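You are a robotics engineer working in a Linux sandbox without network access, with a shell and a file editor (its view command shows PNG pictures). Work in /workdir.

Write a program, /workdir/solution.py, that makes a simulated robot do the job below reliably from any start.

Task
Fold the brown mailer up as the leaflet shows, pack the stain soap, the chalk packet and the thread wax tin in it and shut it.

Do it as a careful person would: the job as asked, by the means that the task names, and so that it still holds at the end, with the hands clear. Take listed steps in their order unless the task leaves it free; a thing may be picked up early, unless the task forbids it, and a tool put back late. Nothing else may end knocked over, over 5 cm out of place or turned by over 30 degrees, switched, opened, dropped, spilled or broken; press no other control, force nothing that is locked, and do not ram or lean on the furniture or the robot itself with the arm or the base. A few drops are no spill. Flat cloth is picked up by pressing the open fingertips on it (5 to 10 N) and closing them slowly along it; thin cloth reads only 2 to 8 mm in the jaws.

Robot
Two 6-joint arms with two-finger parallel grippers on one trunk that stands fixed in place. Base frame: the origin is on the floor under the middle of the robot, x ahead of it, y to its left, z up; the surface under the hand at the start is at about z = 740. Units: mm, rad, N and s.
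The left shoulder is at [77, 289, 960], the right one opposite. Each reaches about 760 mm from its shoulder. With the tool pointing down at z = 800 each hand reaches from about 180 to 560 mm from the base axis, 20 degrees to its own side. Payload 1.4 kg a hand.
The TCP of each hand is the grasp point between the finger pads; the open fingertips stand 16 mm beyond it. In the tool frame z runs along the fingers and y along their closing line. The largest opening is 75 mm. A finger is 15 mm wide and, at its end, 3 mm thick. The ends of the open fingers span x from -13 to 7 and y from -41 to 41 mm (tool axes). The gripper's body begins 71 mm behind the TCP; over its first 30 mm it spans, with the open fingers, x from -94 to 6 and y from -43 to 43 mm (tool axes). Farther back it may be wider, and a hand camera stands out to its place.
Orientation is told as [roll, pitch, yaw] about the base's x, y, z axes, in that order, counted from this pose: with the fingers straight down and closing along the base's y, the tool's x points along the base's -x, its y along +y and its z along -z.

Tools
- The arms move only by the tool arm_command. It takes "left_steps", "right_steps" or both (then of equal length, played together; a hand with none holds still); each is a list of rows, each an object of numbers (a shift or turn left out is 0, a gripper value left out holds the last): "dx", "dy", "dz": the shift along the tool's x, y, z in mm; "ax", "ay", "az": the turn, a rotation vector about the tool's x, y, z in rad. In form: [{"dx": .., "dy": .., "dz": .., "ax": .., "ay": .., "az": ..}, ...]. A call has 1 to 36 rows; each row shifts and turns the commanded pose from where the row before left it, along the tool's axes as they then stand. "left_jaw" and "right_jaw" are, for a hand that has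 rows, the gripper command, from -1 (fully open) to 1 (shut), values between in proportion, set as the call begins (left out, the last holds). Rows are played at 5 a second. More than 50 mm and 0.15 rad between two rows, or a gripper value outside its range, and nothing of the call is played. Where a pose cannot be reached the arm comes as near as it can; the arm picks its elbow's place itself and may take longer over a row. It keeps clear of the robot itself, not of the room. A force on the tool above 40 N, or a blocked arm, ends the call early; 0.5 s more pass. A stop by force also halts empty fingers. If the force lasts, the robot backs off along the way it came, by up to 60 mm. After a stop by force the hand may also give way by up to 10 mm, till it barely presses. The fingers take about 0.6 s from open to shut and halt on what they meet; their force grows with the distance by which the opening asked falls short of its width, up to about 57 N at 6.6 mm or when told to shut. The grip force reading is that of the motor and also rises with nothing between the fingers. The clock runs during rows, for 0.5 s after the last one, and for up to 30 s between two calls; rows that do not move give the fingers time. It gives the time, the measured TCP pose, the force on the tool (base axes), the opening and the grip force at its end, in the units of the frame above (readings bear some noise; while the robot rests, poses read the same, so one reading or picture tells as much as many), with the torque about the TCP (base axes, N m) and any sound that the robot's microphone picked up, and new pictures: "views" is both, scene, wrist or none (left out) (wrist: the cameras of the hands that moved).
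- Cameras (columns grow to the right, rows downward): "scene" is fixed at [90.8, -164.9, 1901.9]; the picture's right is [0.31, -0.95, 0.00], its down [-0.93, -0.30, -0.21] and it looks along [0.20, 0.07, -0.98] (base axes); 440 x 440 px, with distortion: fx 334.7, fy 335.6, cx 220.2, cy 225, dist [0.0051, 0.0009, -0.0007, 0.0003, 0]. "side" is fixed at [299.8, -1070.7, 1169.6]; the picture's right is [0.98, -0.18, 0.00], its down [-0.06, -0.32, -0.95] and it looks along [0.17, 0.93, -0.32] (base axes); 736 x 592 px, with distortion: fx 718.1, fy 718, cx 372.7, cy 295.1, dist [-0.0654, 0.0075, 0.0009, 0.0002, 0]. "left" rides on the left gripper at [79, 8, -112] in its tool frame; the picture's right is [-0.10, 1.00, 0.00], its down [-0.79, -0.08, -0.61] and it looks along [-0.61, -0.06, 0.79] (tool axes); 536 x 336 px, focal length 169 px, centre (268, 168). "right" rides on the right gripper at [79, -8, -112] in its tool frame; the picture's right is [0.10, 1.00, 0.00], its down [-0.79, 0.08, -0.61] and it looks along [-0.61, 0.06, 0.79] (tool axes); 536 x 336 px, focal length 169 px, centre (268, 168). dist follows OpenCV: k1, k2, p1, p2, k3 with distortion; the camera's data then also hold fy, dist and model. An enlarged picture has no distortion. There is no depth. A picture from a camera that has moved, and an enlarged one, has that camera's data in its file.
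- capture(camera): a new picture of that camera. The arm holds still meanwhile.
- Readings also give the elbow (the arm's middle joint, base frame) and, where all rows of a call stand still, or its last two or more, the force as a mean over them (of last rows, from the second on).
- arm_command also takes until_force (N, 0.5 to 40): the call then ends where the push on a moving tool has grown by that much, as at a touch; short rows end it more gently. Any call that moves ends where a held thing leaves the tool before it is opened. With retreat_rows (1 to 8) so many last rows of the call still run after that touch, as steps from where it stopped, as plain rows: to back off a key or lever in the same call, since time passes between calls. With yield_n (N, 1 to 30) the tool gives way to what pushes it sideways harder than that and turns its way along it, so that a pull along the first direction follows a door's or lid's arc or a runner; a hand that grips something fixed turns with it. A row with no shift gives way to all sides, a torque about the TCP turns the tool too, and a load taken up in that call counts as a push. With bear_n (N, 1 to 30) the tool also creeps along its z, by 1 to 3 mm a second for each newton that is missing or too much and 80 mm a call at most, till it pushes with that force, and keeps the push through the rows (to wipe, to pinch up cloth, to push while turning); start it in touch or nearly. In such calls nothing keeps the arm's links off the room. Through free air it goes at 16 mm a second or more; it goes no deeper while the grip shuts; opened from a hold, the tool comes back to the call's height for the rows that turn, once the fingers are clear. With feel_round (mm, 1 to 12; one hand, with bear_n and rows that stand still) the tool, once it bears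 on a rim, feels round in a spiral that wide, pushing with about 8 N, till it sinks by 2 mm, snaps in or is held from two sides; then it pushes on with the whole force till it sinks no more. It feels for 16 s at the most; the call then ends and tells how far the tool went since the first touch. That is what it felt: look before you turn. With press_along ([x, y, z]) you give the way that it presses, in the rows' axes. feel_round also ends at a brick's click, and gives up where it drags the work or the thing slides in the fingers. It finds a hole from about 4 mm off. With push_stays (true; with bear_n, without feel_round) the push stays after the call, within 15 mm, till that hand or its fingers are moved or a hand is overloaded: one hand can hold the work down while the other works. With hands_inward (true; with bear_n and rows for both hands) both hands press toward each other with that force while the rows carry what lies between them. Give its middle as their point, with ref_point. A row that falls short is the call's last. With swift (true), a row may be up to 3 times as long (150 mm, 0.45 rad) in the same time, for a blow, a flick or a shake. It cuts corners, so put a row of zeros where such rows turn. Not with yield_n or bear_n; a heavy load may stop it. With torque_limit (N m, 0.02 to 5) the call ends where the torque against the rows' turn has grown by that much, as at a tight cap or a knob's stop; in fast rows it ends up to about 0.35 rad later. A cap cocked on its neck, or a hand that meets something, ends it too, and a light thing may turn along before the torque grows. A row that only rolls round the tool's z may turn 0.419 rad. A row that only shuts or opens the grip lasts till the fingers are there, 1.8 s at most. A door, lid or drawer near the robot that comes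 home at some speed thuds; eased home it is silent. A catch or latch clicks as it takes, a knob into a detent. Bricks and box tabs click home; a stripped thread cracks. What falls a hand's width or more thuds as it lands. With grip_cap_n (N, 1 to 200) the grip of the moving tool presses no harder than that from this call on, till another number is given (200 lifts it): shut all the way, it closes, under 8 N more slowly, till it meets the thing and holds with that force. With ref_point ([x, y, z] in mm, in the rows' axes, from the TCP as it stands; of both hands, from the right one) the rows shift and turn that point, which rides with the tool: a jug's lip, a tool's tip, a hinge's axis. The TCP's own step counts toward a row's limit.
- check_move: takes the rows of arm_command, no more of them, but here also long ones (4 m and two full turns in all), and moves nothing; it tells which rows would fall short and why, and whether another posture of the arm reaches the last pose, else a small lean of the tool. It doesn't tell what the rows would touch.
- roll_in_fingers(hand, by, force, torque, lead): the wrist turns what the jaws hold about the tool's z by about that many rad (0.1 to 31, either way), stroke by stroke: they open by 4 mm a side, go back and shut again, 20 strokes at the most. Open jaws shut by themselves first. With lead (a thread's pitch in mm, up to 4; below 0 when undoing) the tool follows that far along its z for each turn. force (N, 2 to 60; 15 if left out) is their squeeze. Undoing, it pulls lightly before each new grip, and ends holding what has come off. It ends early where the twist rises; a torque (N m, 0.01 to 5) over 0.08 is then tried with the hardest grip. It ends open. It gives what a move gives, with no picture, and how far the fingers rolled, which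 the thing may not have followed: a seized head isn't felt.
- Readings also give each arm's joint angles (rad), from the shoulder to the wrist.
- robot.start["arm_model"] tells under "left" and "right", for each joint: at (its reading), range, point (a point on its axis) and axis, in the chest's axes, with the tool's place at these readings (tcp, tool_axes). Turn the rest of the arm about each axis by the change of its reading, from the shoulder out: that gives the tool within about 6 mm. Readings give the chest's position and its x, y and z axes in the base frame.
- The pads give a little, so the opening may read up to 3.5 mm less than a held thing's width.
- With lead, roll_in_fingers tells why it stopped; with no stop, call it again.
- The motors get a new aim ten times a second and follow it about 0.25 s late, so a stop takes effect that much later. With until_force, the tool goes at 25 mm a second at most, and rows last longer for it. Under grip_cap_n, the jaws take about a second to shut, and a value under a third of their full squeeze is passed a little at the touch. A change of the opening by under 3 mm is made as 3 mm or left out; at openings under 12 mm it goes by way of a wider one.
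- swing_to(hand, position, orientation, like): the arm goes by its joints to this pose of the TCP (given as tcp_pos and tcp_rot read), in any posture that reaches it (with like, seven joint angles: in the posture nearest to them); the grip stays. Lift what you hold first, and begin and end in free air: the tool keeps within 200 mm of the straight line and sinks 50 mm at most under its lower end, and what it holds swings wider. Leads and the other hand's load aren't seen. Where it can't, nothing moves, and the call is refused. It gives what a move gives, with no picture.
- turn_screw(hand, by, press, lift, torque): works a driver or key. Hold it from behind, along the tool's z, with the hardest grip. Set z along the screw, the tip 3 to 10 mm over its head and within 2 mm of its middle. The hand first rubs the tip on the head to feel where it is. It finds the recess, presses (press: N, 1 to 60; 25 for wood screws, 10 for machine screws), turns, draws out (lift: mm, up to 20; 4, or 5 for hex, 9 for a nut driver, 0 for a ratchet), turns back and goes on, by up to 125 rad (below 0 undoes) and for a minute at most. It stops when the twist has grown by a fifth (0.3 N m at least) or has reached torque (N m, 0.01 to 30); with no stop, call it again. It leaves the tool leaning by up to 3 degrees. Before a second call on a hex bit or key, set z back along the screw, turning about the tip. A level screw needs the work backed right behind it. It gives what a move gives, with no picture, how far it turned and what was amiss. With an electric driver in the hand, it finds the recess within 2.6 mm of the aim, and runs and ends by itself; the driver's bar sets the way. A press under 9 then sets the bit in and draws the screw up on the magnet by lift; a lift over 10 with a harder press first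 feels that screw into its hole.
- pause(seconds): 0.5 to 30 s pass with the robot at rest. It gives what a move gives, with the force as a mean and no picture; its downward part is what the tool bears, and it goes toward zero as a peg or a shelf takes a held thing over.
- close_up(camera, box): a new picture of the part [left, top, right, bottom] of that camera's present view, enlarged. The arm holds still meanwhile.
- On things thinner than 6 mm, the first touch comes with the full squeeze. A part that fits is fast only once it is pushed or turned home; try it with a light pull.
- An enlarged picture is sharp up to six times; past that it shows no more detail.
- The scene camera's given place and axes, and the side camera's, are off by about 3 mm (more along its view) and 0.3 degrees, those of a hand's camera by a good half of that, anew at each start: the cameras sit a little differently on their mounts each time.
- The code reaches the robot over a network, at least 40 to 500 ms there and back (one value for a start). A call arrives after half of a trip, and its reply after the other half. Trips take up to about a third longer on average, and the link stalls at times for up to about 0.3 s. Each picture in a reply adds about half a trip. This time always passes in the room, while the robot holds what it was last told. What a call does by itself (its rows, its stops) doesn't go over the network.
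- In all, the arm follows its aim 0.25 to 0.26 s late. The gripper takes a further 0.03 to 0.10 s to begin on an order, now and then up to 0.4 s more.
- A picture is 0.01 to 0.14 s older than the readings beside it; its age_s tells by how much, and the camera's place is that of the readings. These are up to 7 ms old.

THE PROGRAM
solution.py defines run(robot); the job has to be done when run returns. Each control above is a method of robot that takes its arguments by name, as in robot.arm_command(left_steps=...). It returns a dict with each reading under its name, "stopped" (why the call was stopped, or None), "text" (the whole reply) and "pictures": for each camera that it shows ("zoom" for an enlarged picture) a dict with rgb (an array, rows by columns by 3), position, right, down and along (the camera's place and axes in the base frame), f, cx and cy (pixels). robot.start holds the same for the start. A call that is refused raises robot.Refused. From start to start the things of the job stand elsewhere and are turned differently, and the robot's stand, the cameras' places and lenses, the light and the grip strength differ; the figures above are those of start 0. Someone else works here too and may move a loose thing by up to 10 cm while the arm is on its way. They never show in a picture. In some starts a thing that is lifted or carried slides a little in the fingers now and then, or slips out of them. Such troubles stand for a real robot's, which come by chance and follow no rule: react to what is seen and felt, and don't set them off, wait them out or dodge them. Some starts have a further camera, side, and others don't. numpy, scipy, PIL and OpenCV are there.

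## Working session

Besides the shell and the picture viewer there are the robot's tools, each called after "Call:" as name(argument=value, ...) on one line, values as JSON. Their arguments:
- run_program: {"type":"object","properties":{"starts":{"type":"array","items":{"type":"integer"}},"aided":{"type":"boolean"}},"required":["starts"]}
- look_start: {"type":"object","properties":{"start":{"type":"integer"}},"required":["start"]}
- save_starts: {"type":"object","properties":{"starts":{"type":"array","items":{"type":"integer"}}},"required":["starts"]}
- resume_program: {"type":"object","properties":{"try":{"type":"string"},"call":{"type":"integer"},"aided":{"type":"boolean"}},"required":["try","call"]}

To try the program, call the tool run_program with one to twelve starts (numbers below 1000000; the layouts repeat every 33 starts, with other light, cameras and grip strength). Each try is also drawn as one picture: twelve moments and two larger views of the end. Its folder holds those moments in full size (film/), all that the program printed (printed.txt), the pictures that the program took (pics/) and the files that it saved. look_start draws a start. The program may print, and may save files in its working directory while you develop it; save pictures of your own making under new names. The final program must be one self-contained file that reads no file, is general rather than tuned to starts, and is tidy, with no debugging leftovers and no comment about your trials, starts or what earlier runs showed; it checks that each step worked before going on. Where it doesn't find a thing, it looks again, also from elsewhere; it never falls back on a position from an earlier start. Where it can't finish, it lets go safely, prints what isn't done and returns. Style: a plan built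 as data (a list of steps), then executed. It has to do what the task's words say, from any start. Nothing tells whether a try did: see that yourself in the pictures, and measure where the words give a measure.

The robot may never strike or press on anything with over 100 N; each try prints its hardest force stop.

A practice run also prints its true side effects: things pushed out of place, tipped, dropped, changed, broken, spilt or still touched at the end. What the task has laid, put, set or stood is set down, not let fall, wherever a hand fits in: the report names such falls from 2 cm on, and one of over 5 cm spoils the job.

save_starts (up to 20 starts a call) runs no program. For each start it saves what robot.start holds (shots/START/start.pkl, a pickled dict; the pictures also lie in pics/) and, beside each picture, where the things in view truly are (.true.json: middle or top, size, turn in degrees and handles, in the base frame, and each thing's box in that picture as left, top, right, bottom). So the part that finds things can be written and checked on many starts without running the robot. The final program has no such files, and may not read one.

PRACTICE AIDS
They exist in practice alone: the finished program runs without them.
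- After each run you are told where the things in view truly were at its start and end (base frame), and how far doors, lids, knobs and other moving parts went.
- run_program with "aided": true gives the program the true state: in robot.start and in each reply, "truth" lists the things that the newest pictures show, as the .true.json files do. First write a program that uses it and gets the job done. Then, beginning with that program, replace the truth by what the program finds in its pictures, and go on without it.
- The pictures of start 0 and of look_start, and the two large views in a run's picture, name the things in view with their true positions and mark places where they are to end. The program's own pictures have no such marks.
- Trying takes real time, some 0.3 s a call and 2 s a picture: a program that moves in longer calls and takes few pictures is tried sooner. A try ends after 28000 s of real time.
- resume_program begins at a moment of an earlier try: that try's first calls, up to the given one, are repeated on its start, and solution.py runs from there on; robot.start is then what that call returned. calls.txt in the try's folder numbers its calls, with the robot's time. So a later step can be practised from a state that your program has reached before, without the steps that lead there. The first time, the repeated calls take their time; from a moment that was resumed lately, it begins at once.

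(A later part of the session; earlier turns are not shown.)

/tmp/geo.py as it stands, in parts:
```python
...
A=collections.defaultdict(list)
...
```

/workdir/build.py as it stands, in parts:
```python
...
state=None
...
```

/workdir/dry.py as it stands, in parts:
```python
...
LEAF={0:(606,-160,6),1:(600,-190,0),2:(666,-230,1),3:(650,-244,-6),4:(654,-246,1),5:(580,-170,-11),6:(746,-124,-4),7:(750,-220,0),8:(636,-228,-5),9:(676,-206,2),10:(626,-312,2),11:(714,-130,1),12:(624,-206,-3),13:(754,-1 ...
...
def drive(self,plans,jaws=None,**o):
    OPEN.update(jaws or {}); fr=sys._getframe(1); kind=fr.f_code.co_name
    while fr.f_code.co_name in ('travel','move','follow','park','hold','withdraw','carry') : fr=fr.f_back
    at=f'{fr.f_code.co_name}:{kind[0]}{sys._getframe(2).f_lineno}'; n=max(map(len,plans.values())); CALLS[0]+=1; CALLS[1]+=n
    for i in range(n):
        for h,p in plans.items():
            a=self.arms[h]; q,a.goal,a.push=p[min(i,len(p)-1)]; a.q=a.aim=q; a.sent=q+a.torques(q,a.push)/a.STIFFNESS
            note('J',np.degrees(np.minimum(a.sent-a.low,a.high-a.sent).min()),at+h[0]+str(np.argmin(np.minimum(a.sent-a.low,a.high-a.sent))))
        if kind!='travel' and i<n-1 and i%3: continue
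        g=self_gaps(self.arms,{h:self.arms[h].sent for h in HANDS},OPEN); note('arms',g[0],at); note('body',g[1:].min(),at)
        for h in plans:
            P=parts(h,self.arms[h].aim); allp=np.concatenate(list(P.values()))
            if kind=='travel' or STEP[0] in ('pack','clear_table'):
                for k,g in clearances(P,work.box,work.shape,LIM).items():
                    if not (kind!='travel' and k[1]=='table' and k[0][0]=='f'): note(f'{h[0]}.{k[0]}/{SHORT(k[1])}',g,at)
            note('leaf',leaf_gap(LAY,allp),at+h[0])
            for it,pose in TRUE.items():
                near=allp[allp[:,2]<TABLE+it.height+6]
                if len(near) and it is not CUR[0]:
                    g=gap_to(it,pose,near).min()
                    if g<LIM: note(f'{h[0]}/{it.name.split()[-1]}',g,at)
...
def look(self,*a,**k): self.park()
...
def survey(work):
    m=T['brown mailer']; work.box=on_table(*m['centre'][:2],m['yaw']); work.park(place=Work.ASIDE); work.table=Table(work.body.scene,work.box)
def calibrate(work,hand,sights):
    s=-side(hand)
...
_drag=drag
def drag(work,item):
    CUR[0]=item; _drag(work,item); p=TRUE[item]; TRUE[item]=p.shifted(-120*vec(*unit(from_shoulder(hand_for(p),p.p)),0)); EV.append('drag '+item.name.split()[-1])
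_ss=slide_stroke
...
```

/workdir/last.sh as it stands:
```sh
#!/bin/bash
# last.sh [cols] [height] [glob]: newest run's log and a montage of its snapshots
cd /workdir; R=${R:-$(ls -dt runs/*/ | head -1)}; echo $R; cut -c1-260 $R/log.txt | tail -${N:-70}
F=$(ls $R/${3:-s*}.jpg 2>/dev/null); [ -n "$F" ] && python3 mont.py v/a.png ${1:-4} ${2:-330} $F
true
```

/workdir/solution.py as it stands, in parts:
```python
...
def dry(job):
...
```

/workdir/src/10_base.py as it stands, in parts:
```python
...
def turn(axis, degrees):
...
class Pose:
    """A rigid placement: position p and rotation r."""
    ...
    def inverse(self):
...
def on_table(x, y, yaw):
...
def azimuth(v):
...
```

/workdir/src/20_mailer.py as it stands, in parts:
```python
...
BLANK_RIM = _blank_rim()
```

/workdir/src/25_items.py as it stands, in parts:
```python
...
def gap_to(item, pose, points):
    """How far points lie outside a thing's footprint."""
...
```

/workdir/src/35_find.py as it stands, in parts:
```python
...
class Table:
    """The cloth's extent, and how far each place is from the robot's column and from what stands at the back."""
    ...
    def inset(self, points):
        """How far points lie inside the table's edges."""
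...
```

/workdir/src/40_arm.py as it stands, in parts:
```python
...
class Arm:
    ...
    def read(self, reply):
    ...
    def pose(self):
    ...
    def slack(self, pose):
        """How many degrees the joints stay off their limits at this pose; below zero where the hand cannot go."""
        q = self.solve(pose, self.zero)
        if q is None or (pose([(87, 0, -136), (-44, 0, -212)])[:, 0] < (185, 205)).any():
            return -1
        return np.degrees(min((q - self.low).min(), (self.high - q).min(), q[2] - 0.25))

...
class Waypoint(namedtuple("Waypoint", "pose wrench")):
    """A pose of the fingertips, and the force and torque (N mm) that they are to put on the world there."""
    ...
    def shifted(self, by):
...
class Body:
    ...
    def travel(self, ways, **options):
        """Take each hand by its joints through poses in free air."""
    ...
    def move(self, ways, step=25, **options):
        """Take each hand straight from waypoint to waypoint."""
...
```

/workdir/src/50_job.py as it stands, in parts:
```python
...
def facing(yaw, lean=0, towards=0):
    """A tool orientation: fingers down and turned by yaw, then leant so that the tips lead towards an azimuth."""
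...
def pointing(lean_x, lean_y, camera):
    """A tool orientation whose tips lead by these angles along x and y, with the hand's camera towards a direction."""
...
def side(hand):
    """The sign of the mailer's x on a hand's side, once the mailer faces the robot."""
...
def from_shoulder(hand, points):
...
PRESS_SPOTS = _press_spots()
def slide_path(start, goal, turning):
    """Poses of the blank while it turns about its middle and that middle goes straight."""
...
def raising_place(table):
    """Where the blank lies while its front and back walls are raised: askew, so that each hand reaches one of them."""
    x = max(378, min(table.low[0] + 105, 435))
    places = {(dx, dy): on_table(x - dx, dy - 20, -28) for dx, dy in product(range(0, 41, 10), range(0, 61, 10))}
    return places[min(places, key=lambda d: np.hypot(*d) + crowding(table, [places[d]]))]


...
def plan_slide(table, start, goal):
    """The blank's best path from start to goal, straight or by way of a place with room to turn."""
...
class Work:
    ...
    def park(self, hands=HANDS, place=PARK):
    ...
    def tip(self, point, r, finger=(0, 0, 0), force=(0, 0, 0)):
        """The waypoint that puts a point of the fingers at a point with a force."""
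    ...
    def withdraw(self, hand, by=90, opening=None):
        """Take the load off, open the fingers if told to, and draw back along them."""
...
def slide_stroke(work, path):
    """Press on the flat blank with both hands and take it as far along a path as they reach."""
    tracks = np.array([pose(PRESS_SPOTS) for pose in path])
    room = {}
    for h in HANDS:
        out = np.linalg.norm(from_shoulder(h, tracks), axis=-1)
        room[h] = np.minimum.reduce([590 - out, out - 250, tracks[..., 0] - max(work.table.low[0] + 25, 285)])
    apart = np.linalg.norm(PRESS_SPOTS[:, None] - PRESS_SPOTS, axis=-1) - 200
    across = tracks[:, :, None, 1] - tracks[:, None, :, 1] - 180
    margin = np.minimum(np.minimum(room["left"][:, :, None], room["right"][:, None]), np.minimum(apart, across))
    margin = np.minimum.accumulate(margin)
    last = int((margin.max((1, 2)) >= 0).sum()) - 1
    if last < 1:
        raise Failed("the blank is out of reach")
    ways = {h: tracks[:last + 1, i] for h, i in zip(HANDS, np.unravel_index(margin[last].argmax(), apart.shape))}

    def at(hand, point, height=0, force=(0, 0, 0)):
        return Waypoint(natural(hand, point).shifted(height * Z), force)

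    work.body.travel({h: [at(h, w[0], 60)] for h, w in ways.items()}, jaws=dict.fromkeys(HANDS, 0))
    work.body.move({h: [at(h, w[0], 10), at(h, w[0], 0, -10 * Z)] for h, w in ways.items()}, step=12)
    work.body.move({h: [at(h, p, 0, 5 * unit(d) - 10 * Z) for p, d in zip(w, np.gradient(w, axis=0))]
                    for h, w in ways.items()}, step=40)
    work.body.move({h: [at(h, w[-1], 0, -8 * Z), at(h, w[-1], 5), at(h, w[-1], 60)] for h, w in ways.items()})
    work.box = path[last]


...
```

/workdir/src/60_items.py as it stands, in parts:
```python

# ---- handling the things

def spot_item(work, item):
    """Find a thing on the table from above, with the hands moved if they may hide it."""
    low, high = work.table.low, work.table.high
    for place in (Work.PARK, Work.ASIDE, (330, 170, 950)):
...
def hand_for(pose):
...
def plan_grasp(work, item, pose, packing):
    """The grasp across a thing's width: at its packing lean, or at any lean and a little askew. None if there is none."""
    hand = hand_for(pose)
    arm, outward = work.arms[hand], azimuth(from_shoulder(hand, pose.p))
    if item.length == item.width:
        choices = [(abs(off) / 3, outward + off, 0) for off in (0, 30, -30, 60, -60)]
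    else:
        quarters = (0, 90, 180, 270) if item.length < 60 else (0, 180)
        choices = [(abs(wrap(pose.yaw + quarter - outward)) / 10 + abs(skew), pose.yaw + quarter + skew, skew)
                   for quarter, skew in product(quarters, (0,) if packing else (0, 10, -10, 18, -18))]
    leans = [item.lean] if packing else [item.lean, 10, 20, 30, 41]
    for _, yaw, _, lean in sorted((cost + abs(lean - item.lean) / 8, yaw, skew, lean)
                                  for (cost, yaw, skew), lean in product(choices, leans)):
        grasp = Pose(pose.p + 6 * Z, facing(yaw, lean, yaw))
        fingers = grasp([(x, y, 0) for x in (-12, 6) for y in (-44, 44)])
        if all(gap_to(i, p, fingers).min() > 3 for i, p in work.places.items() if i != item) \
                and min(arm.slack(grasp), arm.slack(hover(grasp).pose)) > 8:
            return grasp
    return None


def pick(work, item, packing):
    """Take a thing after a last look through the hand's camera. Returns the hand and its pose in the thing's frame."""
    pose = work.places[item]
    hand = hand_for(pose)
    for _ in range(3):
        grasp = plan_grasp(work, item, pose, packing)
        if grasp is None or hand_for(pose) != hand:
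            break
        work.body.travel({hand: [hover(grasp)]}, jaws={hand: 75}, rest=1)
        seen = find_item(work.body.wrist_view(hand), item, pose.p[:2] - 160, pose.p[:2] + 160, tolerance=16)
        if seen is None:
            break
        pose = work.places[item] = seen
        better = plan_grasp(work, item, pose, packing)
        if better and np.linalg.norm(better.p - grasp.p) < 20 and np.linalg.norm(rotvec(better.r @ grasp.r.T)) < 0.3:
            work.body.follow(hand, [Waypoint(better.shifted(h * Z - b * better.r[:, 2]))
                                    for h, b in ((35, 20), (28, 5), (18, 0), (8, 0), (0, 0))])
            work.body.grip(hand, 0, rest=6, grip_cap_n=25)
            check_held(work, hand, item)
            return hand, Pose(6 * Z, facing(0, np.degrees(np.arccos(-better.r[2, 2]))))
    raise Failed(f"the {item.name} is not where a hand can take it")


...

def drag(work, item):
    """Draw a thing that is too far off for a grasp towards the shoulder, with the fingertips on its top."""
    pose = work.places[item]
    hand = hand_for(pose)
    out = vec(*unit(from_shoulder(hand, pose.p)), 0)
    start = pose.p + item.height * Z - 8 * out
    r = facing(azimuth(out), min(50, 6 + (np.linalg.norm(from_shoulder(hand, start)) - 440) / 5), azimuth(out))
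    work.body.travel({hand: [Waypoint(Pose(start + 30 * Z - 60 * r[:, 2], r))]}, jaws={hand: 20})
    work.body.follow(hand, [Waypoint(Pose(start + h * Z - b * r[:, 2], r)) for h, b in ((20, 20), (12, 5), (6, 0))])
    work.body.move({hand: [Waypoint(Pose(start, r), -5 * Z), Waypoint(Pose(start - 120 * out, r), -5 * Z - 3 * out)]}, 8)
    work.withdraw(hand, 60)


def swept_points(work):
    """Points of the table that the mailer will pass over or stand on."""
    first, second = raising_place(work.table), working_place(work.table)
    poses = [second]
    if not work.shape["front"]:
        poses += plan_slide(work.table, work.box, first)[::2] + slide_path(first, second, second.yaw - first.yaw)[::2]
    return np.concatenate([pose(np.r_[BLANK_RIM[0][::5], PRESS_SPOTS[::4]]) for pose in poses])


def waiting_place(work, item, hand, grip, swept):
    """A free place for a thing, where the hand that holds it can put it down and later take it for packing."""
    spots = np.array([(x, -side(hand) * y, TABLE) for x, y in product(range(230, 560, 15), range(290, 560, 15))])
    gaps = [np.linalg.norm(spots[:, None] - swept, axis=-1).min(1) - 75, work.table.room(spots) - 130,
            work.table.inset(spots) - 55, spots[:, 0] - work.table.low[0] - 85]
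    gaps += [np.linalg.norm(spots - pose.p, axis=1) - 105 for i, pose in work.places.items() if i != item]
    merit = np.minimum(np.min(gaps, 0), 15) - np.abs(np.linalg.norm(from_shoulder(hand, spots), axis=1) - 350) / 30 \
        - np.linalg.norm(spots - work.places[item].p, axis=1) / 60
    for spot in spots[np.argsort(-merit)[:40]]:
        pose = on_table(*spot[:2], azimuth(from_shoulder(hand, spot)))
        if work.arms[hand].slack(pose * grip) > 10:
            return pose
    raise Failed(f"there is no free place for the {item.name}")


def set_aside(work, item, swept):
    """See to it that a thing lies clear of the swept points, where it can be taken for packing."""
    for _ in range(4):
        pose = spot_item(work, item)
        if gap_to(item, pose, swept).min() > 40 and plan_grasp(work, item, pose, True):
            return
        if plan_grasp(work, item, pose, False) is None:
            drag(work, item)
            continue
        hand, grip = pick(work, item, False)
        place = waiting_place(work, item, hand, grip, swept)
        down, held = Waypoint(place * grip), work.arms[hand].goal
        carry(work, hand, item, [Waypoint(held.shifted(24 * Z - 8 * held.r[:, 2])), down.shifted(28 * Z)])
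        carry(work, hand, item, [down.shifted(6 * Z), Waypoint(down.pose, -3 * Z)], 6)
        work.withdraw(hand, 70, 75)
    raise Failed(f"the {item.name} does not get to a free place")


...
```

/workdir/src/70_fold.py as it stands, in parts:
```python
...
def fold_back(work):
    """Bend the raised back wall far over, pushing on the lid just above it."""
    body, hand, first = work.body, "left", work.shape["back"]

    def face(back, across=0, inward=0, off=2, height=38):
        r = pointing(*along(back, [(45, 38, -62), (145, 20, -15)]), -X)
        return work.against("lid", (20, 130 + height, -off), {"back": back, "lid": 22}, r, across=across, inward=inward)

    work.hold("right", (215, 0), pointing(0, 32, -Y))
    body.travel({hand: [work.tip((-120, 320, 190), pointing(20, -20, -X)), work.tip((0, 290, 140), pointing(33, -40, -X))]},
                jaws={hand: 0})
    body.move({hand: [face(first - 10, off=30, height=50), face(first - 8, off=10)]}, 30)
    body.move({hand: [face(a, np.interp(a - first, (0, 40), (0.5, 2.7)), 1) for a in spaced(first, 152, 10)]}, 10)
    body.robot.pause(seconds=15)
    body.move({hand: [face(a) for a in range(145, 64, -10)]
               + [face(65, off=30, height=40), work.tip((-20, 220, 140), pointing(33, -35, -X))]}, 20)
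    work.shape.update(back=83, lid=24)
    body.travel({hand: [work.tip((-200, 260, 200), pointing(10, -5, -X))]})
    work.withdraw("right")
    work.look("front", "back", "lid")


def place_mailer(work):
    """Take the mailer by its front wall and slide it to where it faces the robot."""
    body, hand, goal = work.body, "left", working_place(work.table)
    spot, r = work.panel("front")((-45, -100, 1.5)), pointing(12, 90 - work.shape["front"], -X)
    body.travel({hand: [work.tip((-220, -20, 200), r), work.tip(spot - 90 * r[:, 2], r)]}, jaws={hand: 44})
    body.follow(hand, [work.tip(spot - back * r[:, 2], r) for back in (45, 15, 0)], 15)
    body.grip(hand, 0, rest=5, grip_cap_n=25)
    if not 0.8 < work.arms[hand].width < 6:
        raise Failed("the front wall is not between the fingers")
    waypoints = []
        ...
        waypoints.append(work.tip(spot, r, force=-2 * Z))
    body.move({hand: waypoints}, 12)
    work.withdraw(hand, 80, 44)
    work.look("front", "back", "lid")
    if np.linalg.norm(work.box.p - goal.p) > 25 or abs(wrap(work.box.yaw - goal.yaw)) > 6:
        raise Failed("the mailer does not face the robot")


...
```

View /workdir/v/a.png

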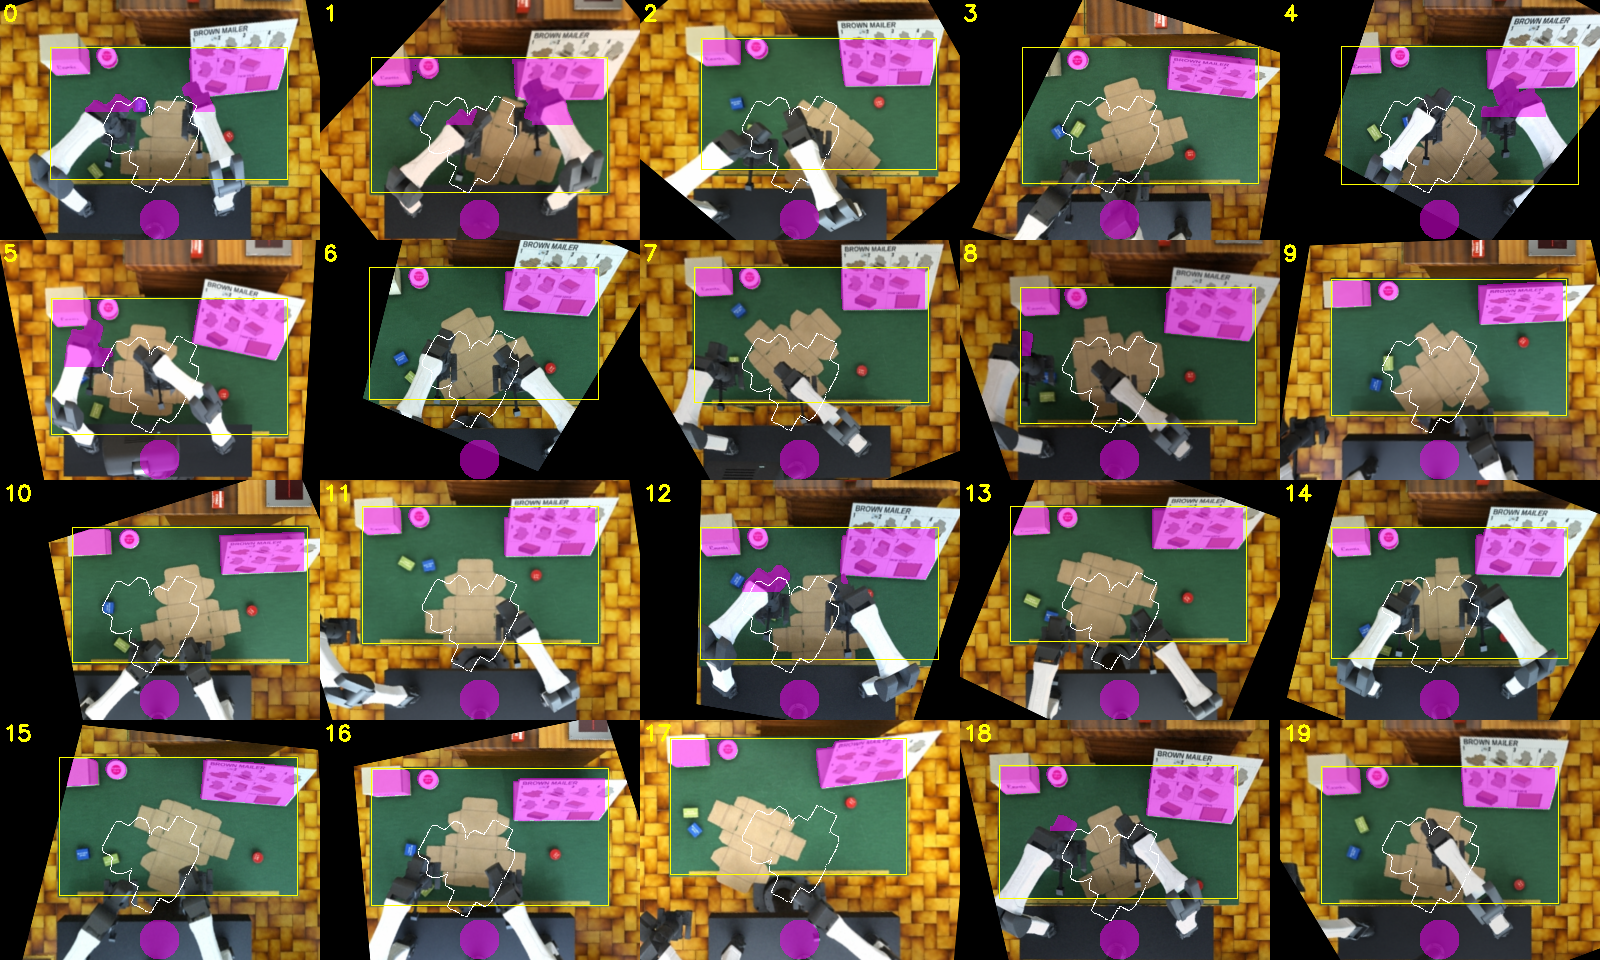

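```bash
cd /workdir && python3 - <<'E'
s=open('dry.py').read()
s=s.replace("work.table=Table(work.body.scene,work.box)\n","""t=work.table=Table(work.body.scene,work.box)
    P=t.plan.points; d=on_table(*LEAF[LAY]).inverse()(P); k=((t.distances==0)&(P[...,0]>t.low[0]+520))|((d[...,0]>0)&(d[...,1]<0)&(d[...,1]>-425))|(np.linalg.norm(P[...,:2],axis=-1)<100)
    t.distances=cv2.distanceTransform((~k).astype(np.uint8),cv2.DIST_L2,5)*5
""")
s=s.replace("if not (kind!='travel' and k[1]=='table' and k[0][0]=='f')","if not (kind!='travel' and k[1] in ('table','floor') and k[0][0]=='f' and g>0)")
open('dry.py','w').write(s)

s=open('src/40_arm.py').read()
s=s.replace('''        if q is None or (pose([(87, 0, -136), (-44, 0, -212)])[:, 0] < (185, 205)).any():
            return -1
''','''        x, _, z = pose([(87, 0, -136), (-44, 0, -100), (-44, 0, -212)]).T
        if q is None or (np.hypot(np.maximum(x - 135, 0), np.maximum(np.abs(z - 900) - 25, 0)) < (50, 75, 65)).any():
            return -1
''')
open('src/40_arm.py','w').write(s)

s=open('src/50_job.py').read()
s=s.replace('''    x = max(378, min(table.low[0] + 105, 435))
    places = {(dx, dy): on_table(x - dx, dy - 20, -28) for dx, dy in product(range(0, 41, 10), range(0, 61, 10))}
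''','''    x = np.clip(table.low[0] + 80, 378, 400)
    places = {(dx, dy): on_table(x - dx, dy - 20, -28) for dx, dy in product((0, 10), range(0, 81, 10))}
''')
open('src/50_job.py','w').write(s)

s=open('src/70_fold.py').read()
s=s.replace("work.tip((0, 290, 140), pointing(33, -40, -X))","work.tip((0, 260, 125), pointing(33, -45, -X))")
s=s.replace('''    work.withdraw(hand, 80, 44)
    work.look("front", "back", "lid")
    if np''','''    work.withdraw(hand, 70, 44)
    body.move({hand: [work.tip((-170, -85, 150), r)]})
    work.look("front", "back", "lid")
    if np''')
open('src/70_fold.py','w').write(s)

s=open('src/60_items.py').read()
s=s.replace("[item.lean, 10, 20, 30, 41]","[item.lean, -15, 0, 10, 20, 30, 41]")
s=s.replace("pose.p + 6 * Z","pose.p + GRASP_HEIGHT * Z").replace("Pose(6 * Z, facing(0, np.degrees(np.arccos(-better.r[2, 2]))))","Pose(GRASP_HEIGHT * Z, turn(Z, 90 - azimuth(better.r[:, 1])) @ better.r)")
s=s.replace("# ---- handling the things\n","# ---- handling the things\n\nGRASP_HEIGHT = 7\n\n")
s=s.replace('''    r = facing(azimuth(out), min(50, 6 + (np.linalg.norm(from_shoulder(hand, start)) - 440) / 5), azimuth(out))
    work.body.travel({hand: [Waypoint(Pose(start + 30 * Z - 60 * r[:, 2], r))]}, jaws={hand: 20})''','''    lean = np.clip((np.linalg.norm(from_shoulder(hand, start)) - 400) / 5, 20, 58)
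    r = turn(np.cross(out, Z), lean) @ facing(azimuth(out) - 90 * side(hand))
    work.body.travel({hand: [Waypoint(Pose(start + 30 * Z - 60 * r[:, 2], r))]}, jaws={hand: 0})''')
s=s.replace('''    poses = [second]
    if not work.shape["front"]:
        poses += plan_slide(work.table, work.box, first)[::2] + slide_path(first, second, second.yaw - first.yaw)[::2]
    return np.concatenate([pose(np.r_[BLANK_RIM[0][::5], PRESS_SPOTS[::4]]) for pose in poses])''','''    poses = plan_slide(work.table, work.box, first)[::2] + slide_path(first, second, second.yaw - first.yaw)[::2]
    fingers = [first([(40, -160, 0), (-10, 350, 0)]), second([(-300, -10, 0), (300, -10, 0)])]
    return np.concatenate(fingers + [pose(np.r_[BLANK_RIM[0][::5], PRESS_SPOTS[::4]]) for pose in poses + [first, second]])''')
s=s.replace('''        if work.arms[hand].slack(pose * grip) > 10:
''','''        if work.arms[hand].slack(pose * grip) > 10 and plan_grasp(work, item, pose.shifted(-15 * X), True):
''').replace("[:40]]","[:150]]")
open('src/60_items.py','w').write(s)
E
cat > drys.sh <<'E'
#!/bin/bash
cd /workdir; A=(); B=(); i=0; for n in "$@"; do (( i++ % 2 )) && B+=($n) || A+=($n); done
python3 dry.py ${A[@]} > /tmp/d0.txt 2>&1 & python3 dry.py ${B[@]} > /tmp/d1.txt 2>&1; wait
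cat /tmp/d0.txt /tmp/d1.txt | grep -v "^ survey\|calibrate.*J=[478]@\|calls\|^ pack : pick [a-z]* | \(r.f-/Rinner=9@pack:m... \)\?$" | cut -c1-250
E
chmod +x drys.sh; ./drys.sh $(seq 0 19)
```

```text
==== layout 0
 clear_table : pick soap -> 395,395 pick tin -> 395,-395 pick packet -> 515,410 | J=10@set_aside:m170l3 
 slide_blank : stroke 368,0,-28 | body=23@slide_stroke:m269 
 place_mailer : | body=20@place_mailer:t98 
==== layout 2
 clear_table : pick soap -> 395,395 pick packet -> 515,395 | 
 slide_blank : stroke 378,-20,-28 | 
==== layout 4
 clear_table : pick soap -> 395,395 pick packet -> 515,395 | 
 slide_blank : stroke 378,-20,-28 | 
==== layout 6
 clear_table : pick soap -> 410,470 | 
 slide_blank : stroke 380,-20,-28 | 
==== layout 8
 clear_table : pick soap -> 500,425 pick packet -> 380,395 | 
 slide_blank : stroke 372,11,-71 stroke 378,-20,-28 | 
==== layout 10
 clear_table : pick soap -> 425,365 pick soap -> 425,365 pick soap -> 425,365 pick soap -> 425,365 | !!! the stain soap does not get to a free place['clear_table:145']
 slide_blank : stroke 378,-20,-28 | 
 raise_back : | l/packet=3@catch:m191 
==== layout 12
 clear_table : pick soap -> 395,395 pick packet -> 515,395 | 
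 slide_blank : stroke 378,-20,-28 | 
==== layout 14
 clear_table : pick soap -> 410,470 | 
 slide_blank : stroke 378,-20,-28 | 
==== layout 16
 clear_table : pick soap -> 380,440 pick packet -> 500,425 | 
 slide_blank : stroke 368,10,-28 | 
 place_mailer : | body=20@place_mailer:t98 
==== layout 18
 clear_table : pick soap -> 440,395 | 
 slide_blank : stroke 368,-10,-28 | 
 place_mailer : | body=20@place_mailer:t98 
==== layout 1
 clear_table : pick soap -> 395,395 pick packet -> 515,395 | 
 slide_blank : stroke 344,52,-104 stroke 378,-10,-28 | body=15@slide_stroke:m269 
 fold_ears right: | J=11@fold_ear:m52r2 
 fold_ears left: | J=11@fold_ear:m52l2 
 pack : pick tin | body=8@pack:m81 r.f-/Rinner=9@pack:m164 
 fold_wing right: | J=12@fold_wing:m246r5 
 fold_wing left: | J=12@fold_wing:m246l5 
==== layout 3
 clear_table : pick packet -> 395,395 pick soap -> 515,395 | 
 slide_blank : stroke 378,-20,-28 | 
==== layout 5
 clear_table : pick soap -> 350,470 pick tin -> 380,-395 pick packet -> 470,425 | 
 slide_blank : stroke 368,20,-28 | 
 place_mailer : | body=20@place_mailer:t98 
 fold_ears right: | J=11@fold_ear:m52r2 leaf=19@fold_ear:m52r 
 fold_ears left: | J=11@fold_ear:m52l2 
 fold_wing right: | J=12@fold_wing:m246r5 
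 fold_wing left: | J=12@fold_wing:m246l5 
==== layout 7
 clear_table : pick tin -> 395,-395 pick soap -> 395,395 drag packet pick packet -> 515,395 | l.f-/Linner=2@pick:m52 
 slide_blank : stroke 379,-18,-32 | 
==== layout 9
 clear_table : pick packet -> 395,395 pick soap -> 515,395 | 
 slide_blank : stroke 378,-20,-28 | 
==== layout 11
 clear_table : pick packet -> 395,395 pick soap -> 515,395 | 
 slide_blank : stroke 378,-20,-28 | 
==== layout 13
 clear_table : pick packet -> 380,395 | 
 slide_blank : stroke 378,-20,-28 | 
==== layout 15
 clear_table : pick soap -> 545,425 | 
 slide_blank : stroke 378,-20,-28 | 
==== layout 17
 clear_table : drag soap pick soap -> 425,530 | l/packet=-21@drag:m95 
 slide_blank : stroke 474,69,15 stroke 400,-20,-28 | 
==== layout 19
 slide_blank : stroke 378,-20,-28 | 
```

```bash
cd /workdir && python3 - <<'E'
s=open('src/50_job.py').read()
s=s.replace("max(work.table.low[0] + 25, 285)","max(work.table.low[0] + 25, 300)")
open('src/50_job.py','w').write(s)
s=open('src/70_fold.py').read()
s=s.replace("work.tip((-220, -20, 200), r)","work.tip((-205, -20, 215), r)")
open('src/70_fold.py','w').write(s)
s=open('src/60_items.py').read()
s=s.replace('''    hand = hand_for(pose)
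    arm, outward =''','''    if packing and pose.p[0] < 270:
        return None
    hand = hand_for(pose)
    arm, outward =''')
s=s.replace('''def drag(work, item):''','''def drag(work, item, swept):''')
s=s.replace('''    start = pose.p + item.height * Z - 8 * out
''','''    start = pose.p + item.height * Z - 8 * out
    way = pose.p - np.outer(range(0, 121, 20), out)
    for neighbour in [i for i, p in work.places.items() if i != item and gap_to(i, p, way).min() < 55]:
        set_aside(work, neighbour, np.r_[swept, way + 25 * np.cross(out, Z), way - 25 * np.cross(out, Z)])
        work.park()
''')
s=s.replace("drag(work, item)\n","drag(work, item, swept)\n")
s=s.replace("range(230, 560, 15), range(290, 560, 15)","range(290, 620, 15), range(290, 560, 15)").replace("work.table.inset(spots) - 55","work.table.inset(spots) - 50")
s=s.replace('''    for spot in spots[np.argsort(-merit)[:150]]:
        pose = on_table(*spot[:2], azimuth(from_shoulder(hand, spot)))
''','''    for spot, askew in product(spots[np.argsort(-merit)[:60]], (0, 35, 60)):
        pose = on_table(*spot[:2], azimuth(from_shoulder(hand, spot)) + askew * side(hand))
''')
s=s.replace('''    for _ in range(4):
        pose = spot_item(work, item)
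        if gap_to(item, pose, swept).min() > 40 and''','''    gap = 35
    for _ in range(5):
        pose = spot_item(work, item)
        if gap_to(item, pose, swept).min() > gap and''')
s=s.replace('''        work.withdraw(hand, 70, 75)
''','''        work.withdraw(hand, 70, 75)
        gap = 10
''')
open('src/60_items.py','w').write(s)
s=open('dry.py').read()
s=s.replace("def drag(work,item):\n    CUR[0]=item; _drag(work,item);","def drag(work,item,sw):\n    CUR[0]=item; _drag(work,item,sw);")
open('dry.py','w').write(s)
E
./drys.sh 1 10 17 0 7 5
```

```text
==== layout 1
 clear_table : pick soap -> 395,395 pick tin -> 305,-545 pick packet -> 515,395 | body=15@pick:t61 
 slide_blank : stroke 345,56,-108 stroke 378,-10,-28 | body=15@slide_stroke:m269 
 fold_ears right: | J=11@fold_ear:m52r2 
 fold_ears left: | J=11@fold_ear:m52l2 
 fold_wing right: | J=12@fold_wing:m246r5 
 fold_wing left: | J=12@fold_wing:m246l5 
==== layout 17
 clear_table : pick packet -> 425,530 drag soap | l/soap=-19@drag:m101 
 slide_blank : stroke 474,69,15 stroke 400,-20,-28 | 
==== layout 7
 clear_table : pick tin -> 395,-395 pick soap -> 395,395 drag packet pick packet -> 515,395 | l.f-/Linner=2@pick:m52 
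 slide_blank : stroke 379,-18,-32 | 
==== layout 10
 clear_table : pick soap -> 320,365 pick packet -> 440,380 | body=12@set_aside:m83 
 slide_blank : stroke 378,-20,-28 | 
==== layout 0
 clear_table : pick soap -> 395,395 pick tin -> 395,-395 pick packet -> 515,410 | J=10@set_aside:m170l3 
 slide_blank : stroke 368,0,-28 | body=23@slide_stroke:m269 
==== layout 5
 clear_table : pick soap -> 350,485 pick tin -> 380,-395 pick packet -> 455,425 | J=11@set_aside:m170l3 
 slide_blank : stroke 368,20,-28 | 
 fold_ears right: | J=11@fold_ear:m52r2 leaf=19@fold_ear:m52r 
 fold_ears left: | J=11@fold_ear:m52l2 
 fold_wing right: | J=12@fold_wing:m246r5 
 fold_wing left: | J=12@fold_wing:m246l5 
```

```bash
cd /workdir && python3 build.py all
```

```text
(no output)
```

Call:
run_program(starts=[14], aided=true)

```text
start 14: the program ran to its end; ended at 670 s after 297 calls; force stops 1, the hardest at 42 N; side effects: order box front is still touched; picture: runs/058_start14/film.png
truly, at the start (base frame, mm): brown mailer middle [464.0, -52.0, 741.0], turned 4.0 degrees; stain soap middle [251.0, 278.0, 749.0], turned -108.0 degrees; brown mailer inside top [464.0, -48.0, 743.0], turned 4.0 degrees; chalk packet middle [346.0, 364.0, 748.0], turned -63.0 degrees; thread wax tin middle [315.0, -324.0, 748.0], turned 17.0 degrees; brown mailer left lid wing middle [334.0, 131.0, 741.0], turned to 0.0 degrees (shut 90.0, open 0.0); brown mailer left front ear middle [343.0, -154.0, 741.0], turned to -0.0 degrees (shut 90.0, open 0.0); brown mailer left back ear middle [331.0, 35.0, 741.0], turned to 0.0 degrees (shut 90.0, open 0.0); brown mailer left wall top middle [288.0, -63.0, 741.0], turned to 0.0 degrees (shut 90.0, open 0.0); brown mailer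 left outer wall middle [326.0, -60.0, 741.0], turned to 0.0 degrees (shut 90.0, open 0.0); brown mailer left inner wall middle [251.0, -65.0, 741.0], turned to 0.0 degrees (shut 90.0, open 0.0); brown mailer lid middle [452.0, 138.0, 741.0], turned to -0.0 degrees (shut 90.0, open 0.0); brown mailer tuck flap middle [446.0, 229.0, 741.0], turned to -0.0 degrees (shut 90.0, open 0.0); brown mailer back wall middle [458.0, 44.0, 741.0], turned to -0.0 degrees (shut 90.0, open 0.0); brown mailer front wall middle [470.0, -147.0, 741.0], turned to 0.0 degrees (shut 90.0, open 0.0); brown mailer right lid wing middle [570.0, 146.0, 741.0], turned to 0.0 degrees (shut 90.0, open 0.0)
truly, at the end (base frame, mm): brown mailer middle [395.0, 5.0, 742.0], turned -96.0 degrees; stain soap middle [409.0, 467.0, 749.0], turned -154.0 degrees; brown mailer inside top [399.0, 4.0, 743.0], turned -96.0 degrees; chalk packet middle [346.0, 364.0, 748.0], turned -63.0 degrees; thread wax tin middle [315.0, -324.0, 748.0], turned 17.0 degrees; brown mailer front wall middle [306.0, 14.0, 761.0], turned to 34.5 degrees (shut 90.0, open 0.0); brown mailer right front ear middle [310.0, -93.0, 782.0], turned to 76.0 degrees (shut 90.0, open 0.0); brown mailer left front ear middle [334.0, 117.0, 783.0], turned to 79.9 degrees (shut 90.0, open 0.0); brown mailer right outer wall middle [380.0, -133.0, 742.0], turned to 0.4 degrees (shut 90.0, open 0.0); brown mailer right back ear middle [427.0, -106.0, 780.0], turned to 76.1 degrees (shut 90.0, open 0.0); brown mailer back wall middle [465.0, -3.0, 775.0], turned to 75.8 degrees (shut 90.0, open 0.0); brown mailer right wall top middle [376.0, -170.0, 742.0], turned to 0.4 degrees (shut 90.0, open 0.0); brown mailer lid middle [464.0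, -3.0, 868.0], turned to 23.7 degrees (shut 90.0, open 0.0); brown mailer left outer wall middle [411.0, 142.0, 741.0], turned to -0.0 degrees (shut 90.0, open 0.0); brown mailer left lid wing middle [477.0, 114.0, 868.0], turned to -0.7 degrees (shut 90.0, open 0.0); brown mailer right lid wing middle [451.0, -120.0, 868.0], turned to -0.0 degrees (shut 90.0, open 0.0)
truly, parts that move: brown mailer left lid wing turns from 90 (shut) to 0 (open) degrees: 0 at the start, -4.2 to 0.1 on the way, -0.7 at the end; brown mailer left front ear turns from 90 (shut) to 0 (open) degrees: -0 at the start, -13.6 to 153.9 on the way, 79.9 at the end; brown mailer left back ear turns from 90 (shut) to 0 (open) degrees: 0 at the start, -0.8 to 53.4 on the way, 19.7 at the end; brown mailer left wall top turns from 90 (shut) to 0 (open) degrees: 0 at the start, 0 to 1.4 on the way, 0.4 at the end; brown mailer left outer wall turns from 90 (shut) to 0 (open) degrees: 0 at the start, -0.1 to 0.6 on the way, -0 at the end; brown mailer left inner wall turns from 90 (shut) to 0 (open) degrees: 0 at the start, -0.1 to 0 on the way, -0.1 at the end; brown mailer lid turns from 90 (shut) to 0 (open) degrees: -0 at the start, -0 to 49.4 on the way, 23.7 at the end; brown mailer tuck flap turns from 90 (shut) to 0 (open) degrees: -0 at the start, -0.1 to 6.5 on the way, 1.1 at the end
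Trouble at 'bend the lid out of the way': an arm was stopped: stopped in row 26 (right hand): the force on the tool passed its limit at 42 N (the readings are from after the stop); the commanded pose is now the measured one.
Trouble at 'bend the lid out of the way': an arm was stopped: ['right hand out of reach, approached as far as the arm can'].
The right hand does not draw back freely: an arm was stopped: ['right hand out of reach, approached as far as the arm can'].
Trouble at 'bend the lid out of the way': an arm was stopped: ['right hand out of reach, approached as far as the arm can'].
The right hand does not draw back freely: an arm was stopped: ['right hand out of reach, approached as far as the arm can'].
```

```bash
cd /workdir && ./last.sh 6 300
```

```text
runs/058_start14/
[19] calibrate_l_7:  | box 464 -52 4 tilt 0 err -3.4 -0.0 -0.3
[35] calibrate_r_7:  | box 464 -52 4 tilt 0 err -3.4 -0.0 -0.3
    [37] zoom stain soap: 247 277 72 true 251 278 749 y-108 t0
    [39] zoom chalk packet: 342 364 118 true 346 364 748 y-63 t0
    [41] zoom thread wax tin: 312 -323 45 true 315 -324 748 y17 t0
    [43] zoom stain soap: 247 277 72 true 251 278 749 y-108 t0
    [45] left stain soap: 247 276 72 true 251 278 749 y-108 t0
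    [61] zoom stain soap: None true 409 467 749 y-154 t0
    [63] zoom thread wax tin: 312 -323 45 true 315 -324 748 y17 t0
    [65] zoom chalk packet: 342 364 118 true 346 364 748 y-63 t0
[66] clear_table:  | box 464 -52 4 tilt 0 err -3.4 -0.0 -0.3
[72] slide_blank:  | box 417 -42 -17 tilt 0 err -3.7 0.3 0.5
[78] slide_blank:  | box 397 -29 -27 tilt 0 err -2.9 -0.6 0.3
[84] slide_blank:  | box 388 -24 -27 tilt 0 err -3.7 0.2 -0.3
[94] calibrate_l_4:  | box 388 -24 -27 tilt 0 err -3.6 0.2 -0.3
[104] calibrate_r_4:  | box 388 -24 -27 tilt 0 err -3.6 0.2 -0.3
[121] fold_front: front=81 | box 388 -24 -27 tilt 0 err -3.2 -0.2 -0.0
[142] raise_back: front=81 back=43 lid=26(22) tuck=1 | box 388 -24 -27 tilt 0 err -3.1 0.1 0.0
[153] fold_back: front=76 back=89 lid=28(16) tuck=1 | box 388 -24 -27 tilt 0 err -3.0 0.0 0.1
[165] place_mailer: front=76 back=88 | box 385 0 -90 tilt 0 err -3.6 -0.5 0.1
[213] fold_ears_r: front=76 back=72(17) Rfe=81 Rbe=77(82) | box 385 -2 -90 tilt 0 err -3.0 0.4 0.1
[261] fold_ears_l: front=78 back=90(449) Lfe=80 Rfe=80 Lbe=26(82) | box 386 -1 -90 tilt 0 err -3.3 -0.4 -0.0
   note 267 ['stops so far: 1, the hardest at 42 N', 'stopped in row 26 (right hand): the force on the tool passed its limit at 42 N (the readings are from after the stop); the commanded pose is now the measured one']
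[267] TROUBLE in open_lid : <run_path>.Failed: an arm was stopped: stopped in row 26 (right hand): the force on the tool passed its limit at 42 N (the readings are from after the stop); the commanded pose is now the measured one @ ['open_lid:1358', 'travel:692
     l tip [-155.2  -40.4    4. ] miss [-48.9 -55.4 -52.9] read [ 3.3  0.7 -5.2] felt [ 1.5 -0.7 -1.1] w 0.0
     r tip [ 46.7 168.6  91.5] miss [0. 0. 0.] read [ 1.3 -3.  -2.9] felt [-0.4  0.9 -1. ] w 0.0
[269] trouble: front=86(78) back=65(90) Lfe=80 Rfe=80 Lbe=20(82) Rbe=76(82) lid=24(194) | box 445 22 -76 tilt 0 err -62.3 -23.4 -14.0
   note 270 ['stops so far: 1, the hardest at 42 N']
   note 271 ['stops so far: 1, the hardest at 42 N']
   note 272 ['stops so far: 1, the hardest at 42 N']
[273] open_lid: front=82(78) back=68(90) Lfe=80 Rfe=80 Lbe=20(82) | box 455 11 -75 tilt 0 err -85.1 6.6 -22.0
   note 274 ['stops so far: 1, the hardest at 42 N']
   note 275 ['stops so far: 1, the hardest at 42 N']
   note 276 ['stops so far: 1, the hardest at 42 N']
   note 277 ['stops so far: 1, the hardest at 42 N']
   note 278 ['stops so far: 1, the hardest at 42 N']
   note 279 ['stops so far: 1, the hardest at 42 N']
   note 280 ['stops so far: 1, the hardest at 42 N']
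   note 281 ['stops so far: 1, the hardest at 42 N']
   note 282 ['stops so far: 1, the hardest at 42 N']
   note 283 ['stops so far: 1, the hardest at 42 N']
   note 284 ['stops so far: 1, the hardest at 42 N']
   note 285 ['stops so far: 1, the hardest at 42 N']
   note 286 ['stops so far: 1, the hardest at 42 N']
   note 287 ['stops so far: 1, the hardest at 42 N']
   note 288 ["right hand out of reach, approached as far as the arm can: row 1 (row 1: the arm would meet the robot's body; short by 8.0 mm and 0.017 rad)", 'stops so far: 1, the hardest at 42 N']
[288] TROUBLE in open_lid : <run_path>.Failed: an arm was stopped: ['right hand out of reach, approached as far as the arm can'] @ ['open_lid:1359', 'follow:716', 'move:710', 'drive:677', 'play:663']
     l tip [-133.6  -41.1    4.2] miss [-27.3 -56.1 -52.7] read [ 1.  -0.7 -5.7] felt [-0.8 -1.7 -0. ] w 0.0
     r tip [ 30.5 -43.4  20. ] miss [0. 0. 0.] read [ 2.  -2.6  3.2] felt [-0.1  0.2 -0.5] w 0.0
[290] trouble: front=34(78) back=76(90) Lfe=80 Rfe=76(82) Lbe=20(82) Rbe=76(82) | box 396 6 -96 tilt 0 err -26.1 11.6 -1.0
   note 291 ["right hand out of reach, approached as far as the arm can: row 1 (row 1: the arm would meet the robot's body; short by 4.0 mm and 0.017 rad)", 'stops so far: 1, the hardest at 42 N']
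   note 292 ['stops so far: 1, the hardest at 42 N']
   note 293 ["right hand out of reach, approached as far as the arm can: row 1 (row 1: the arm would meet the robot's body; short by 28.0 mm and 0.052 rad)", 'stops so far: 1, the hardest at 42 N']
[293] open_lid: front=34(78) back=76(90) Lfe=80 Rfe=76(82) Lbe=20(82) Rbe=76(82) | box 396 6 -96 tilt 0 err -26.1 11.6 -1.0
[293] TROUBLE in open_lid : <run_path>.Failed: an arm was stopped: ['right hand out of reach, approached as far as the arm can'] @ ['look:1633', 'look:858', 'park:854', 'travel:692', 'drive:677', 'play:663']
     l tip [-142.7  -15.2  131. ] miss [0. 0. 0.] read [-1.1 -1.4  3.1] felt [ 0.3  0.2 -0.8] w 0.0
     r tip [ 31.3 -43.8  19.3] miss [0. 0. 0.] read [ 1.9 -2.   3.6] felt [-0.1  0.2 -0.5] w 0.0
[295] trouble: front=34(78) back=76(90) Lfe=80 Rfe=76(82) Lbe=20(82) Rbe=76(82) | box 396 5 -96 tilt 0 err -26.1 12.6 -1.0
   note 296 ['stops so far: 1, the hardest at 42 N']
   note 297 ["right hand out of reach, approached as far as the arm can: row 1 (row 1: the arm would meet the robot's body; short by 5.0 mm and 0.017 rad)", 'stops so far: 1, the hardest at 42 N']
GAVE UP at open_lid
```

```bash
cd /workdir && R=runs/058_start14; python3 mont.py v/b.png 3 400 shots/14/pics/000_left.png $(ls $R/pics/*_left.png | sed -n '2p;8p') $R/s009* $R/s01[0-4]* 
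```

```text
(no output)
```

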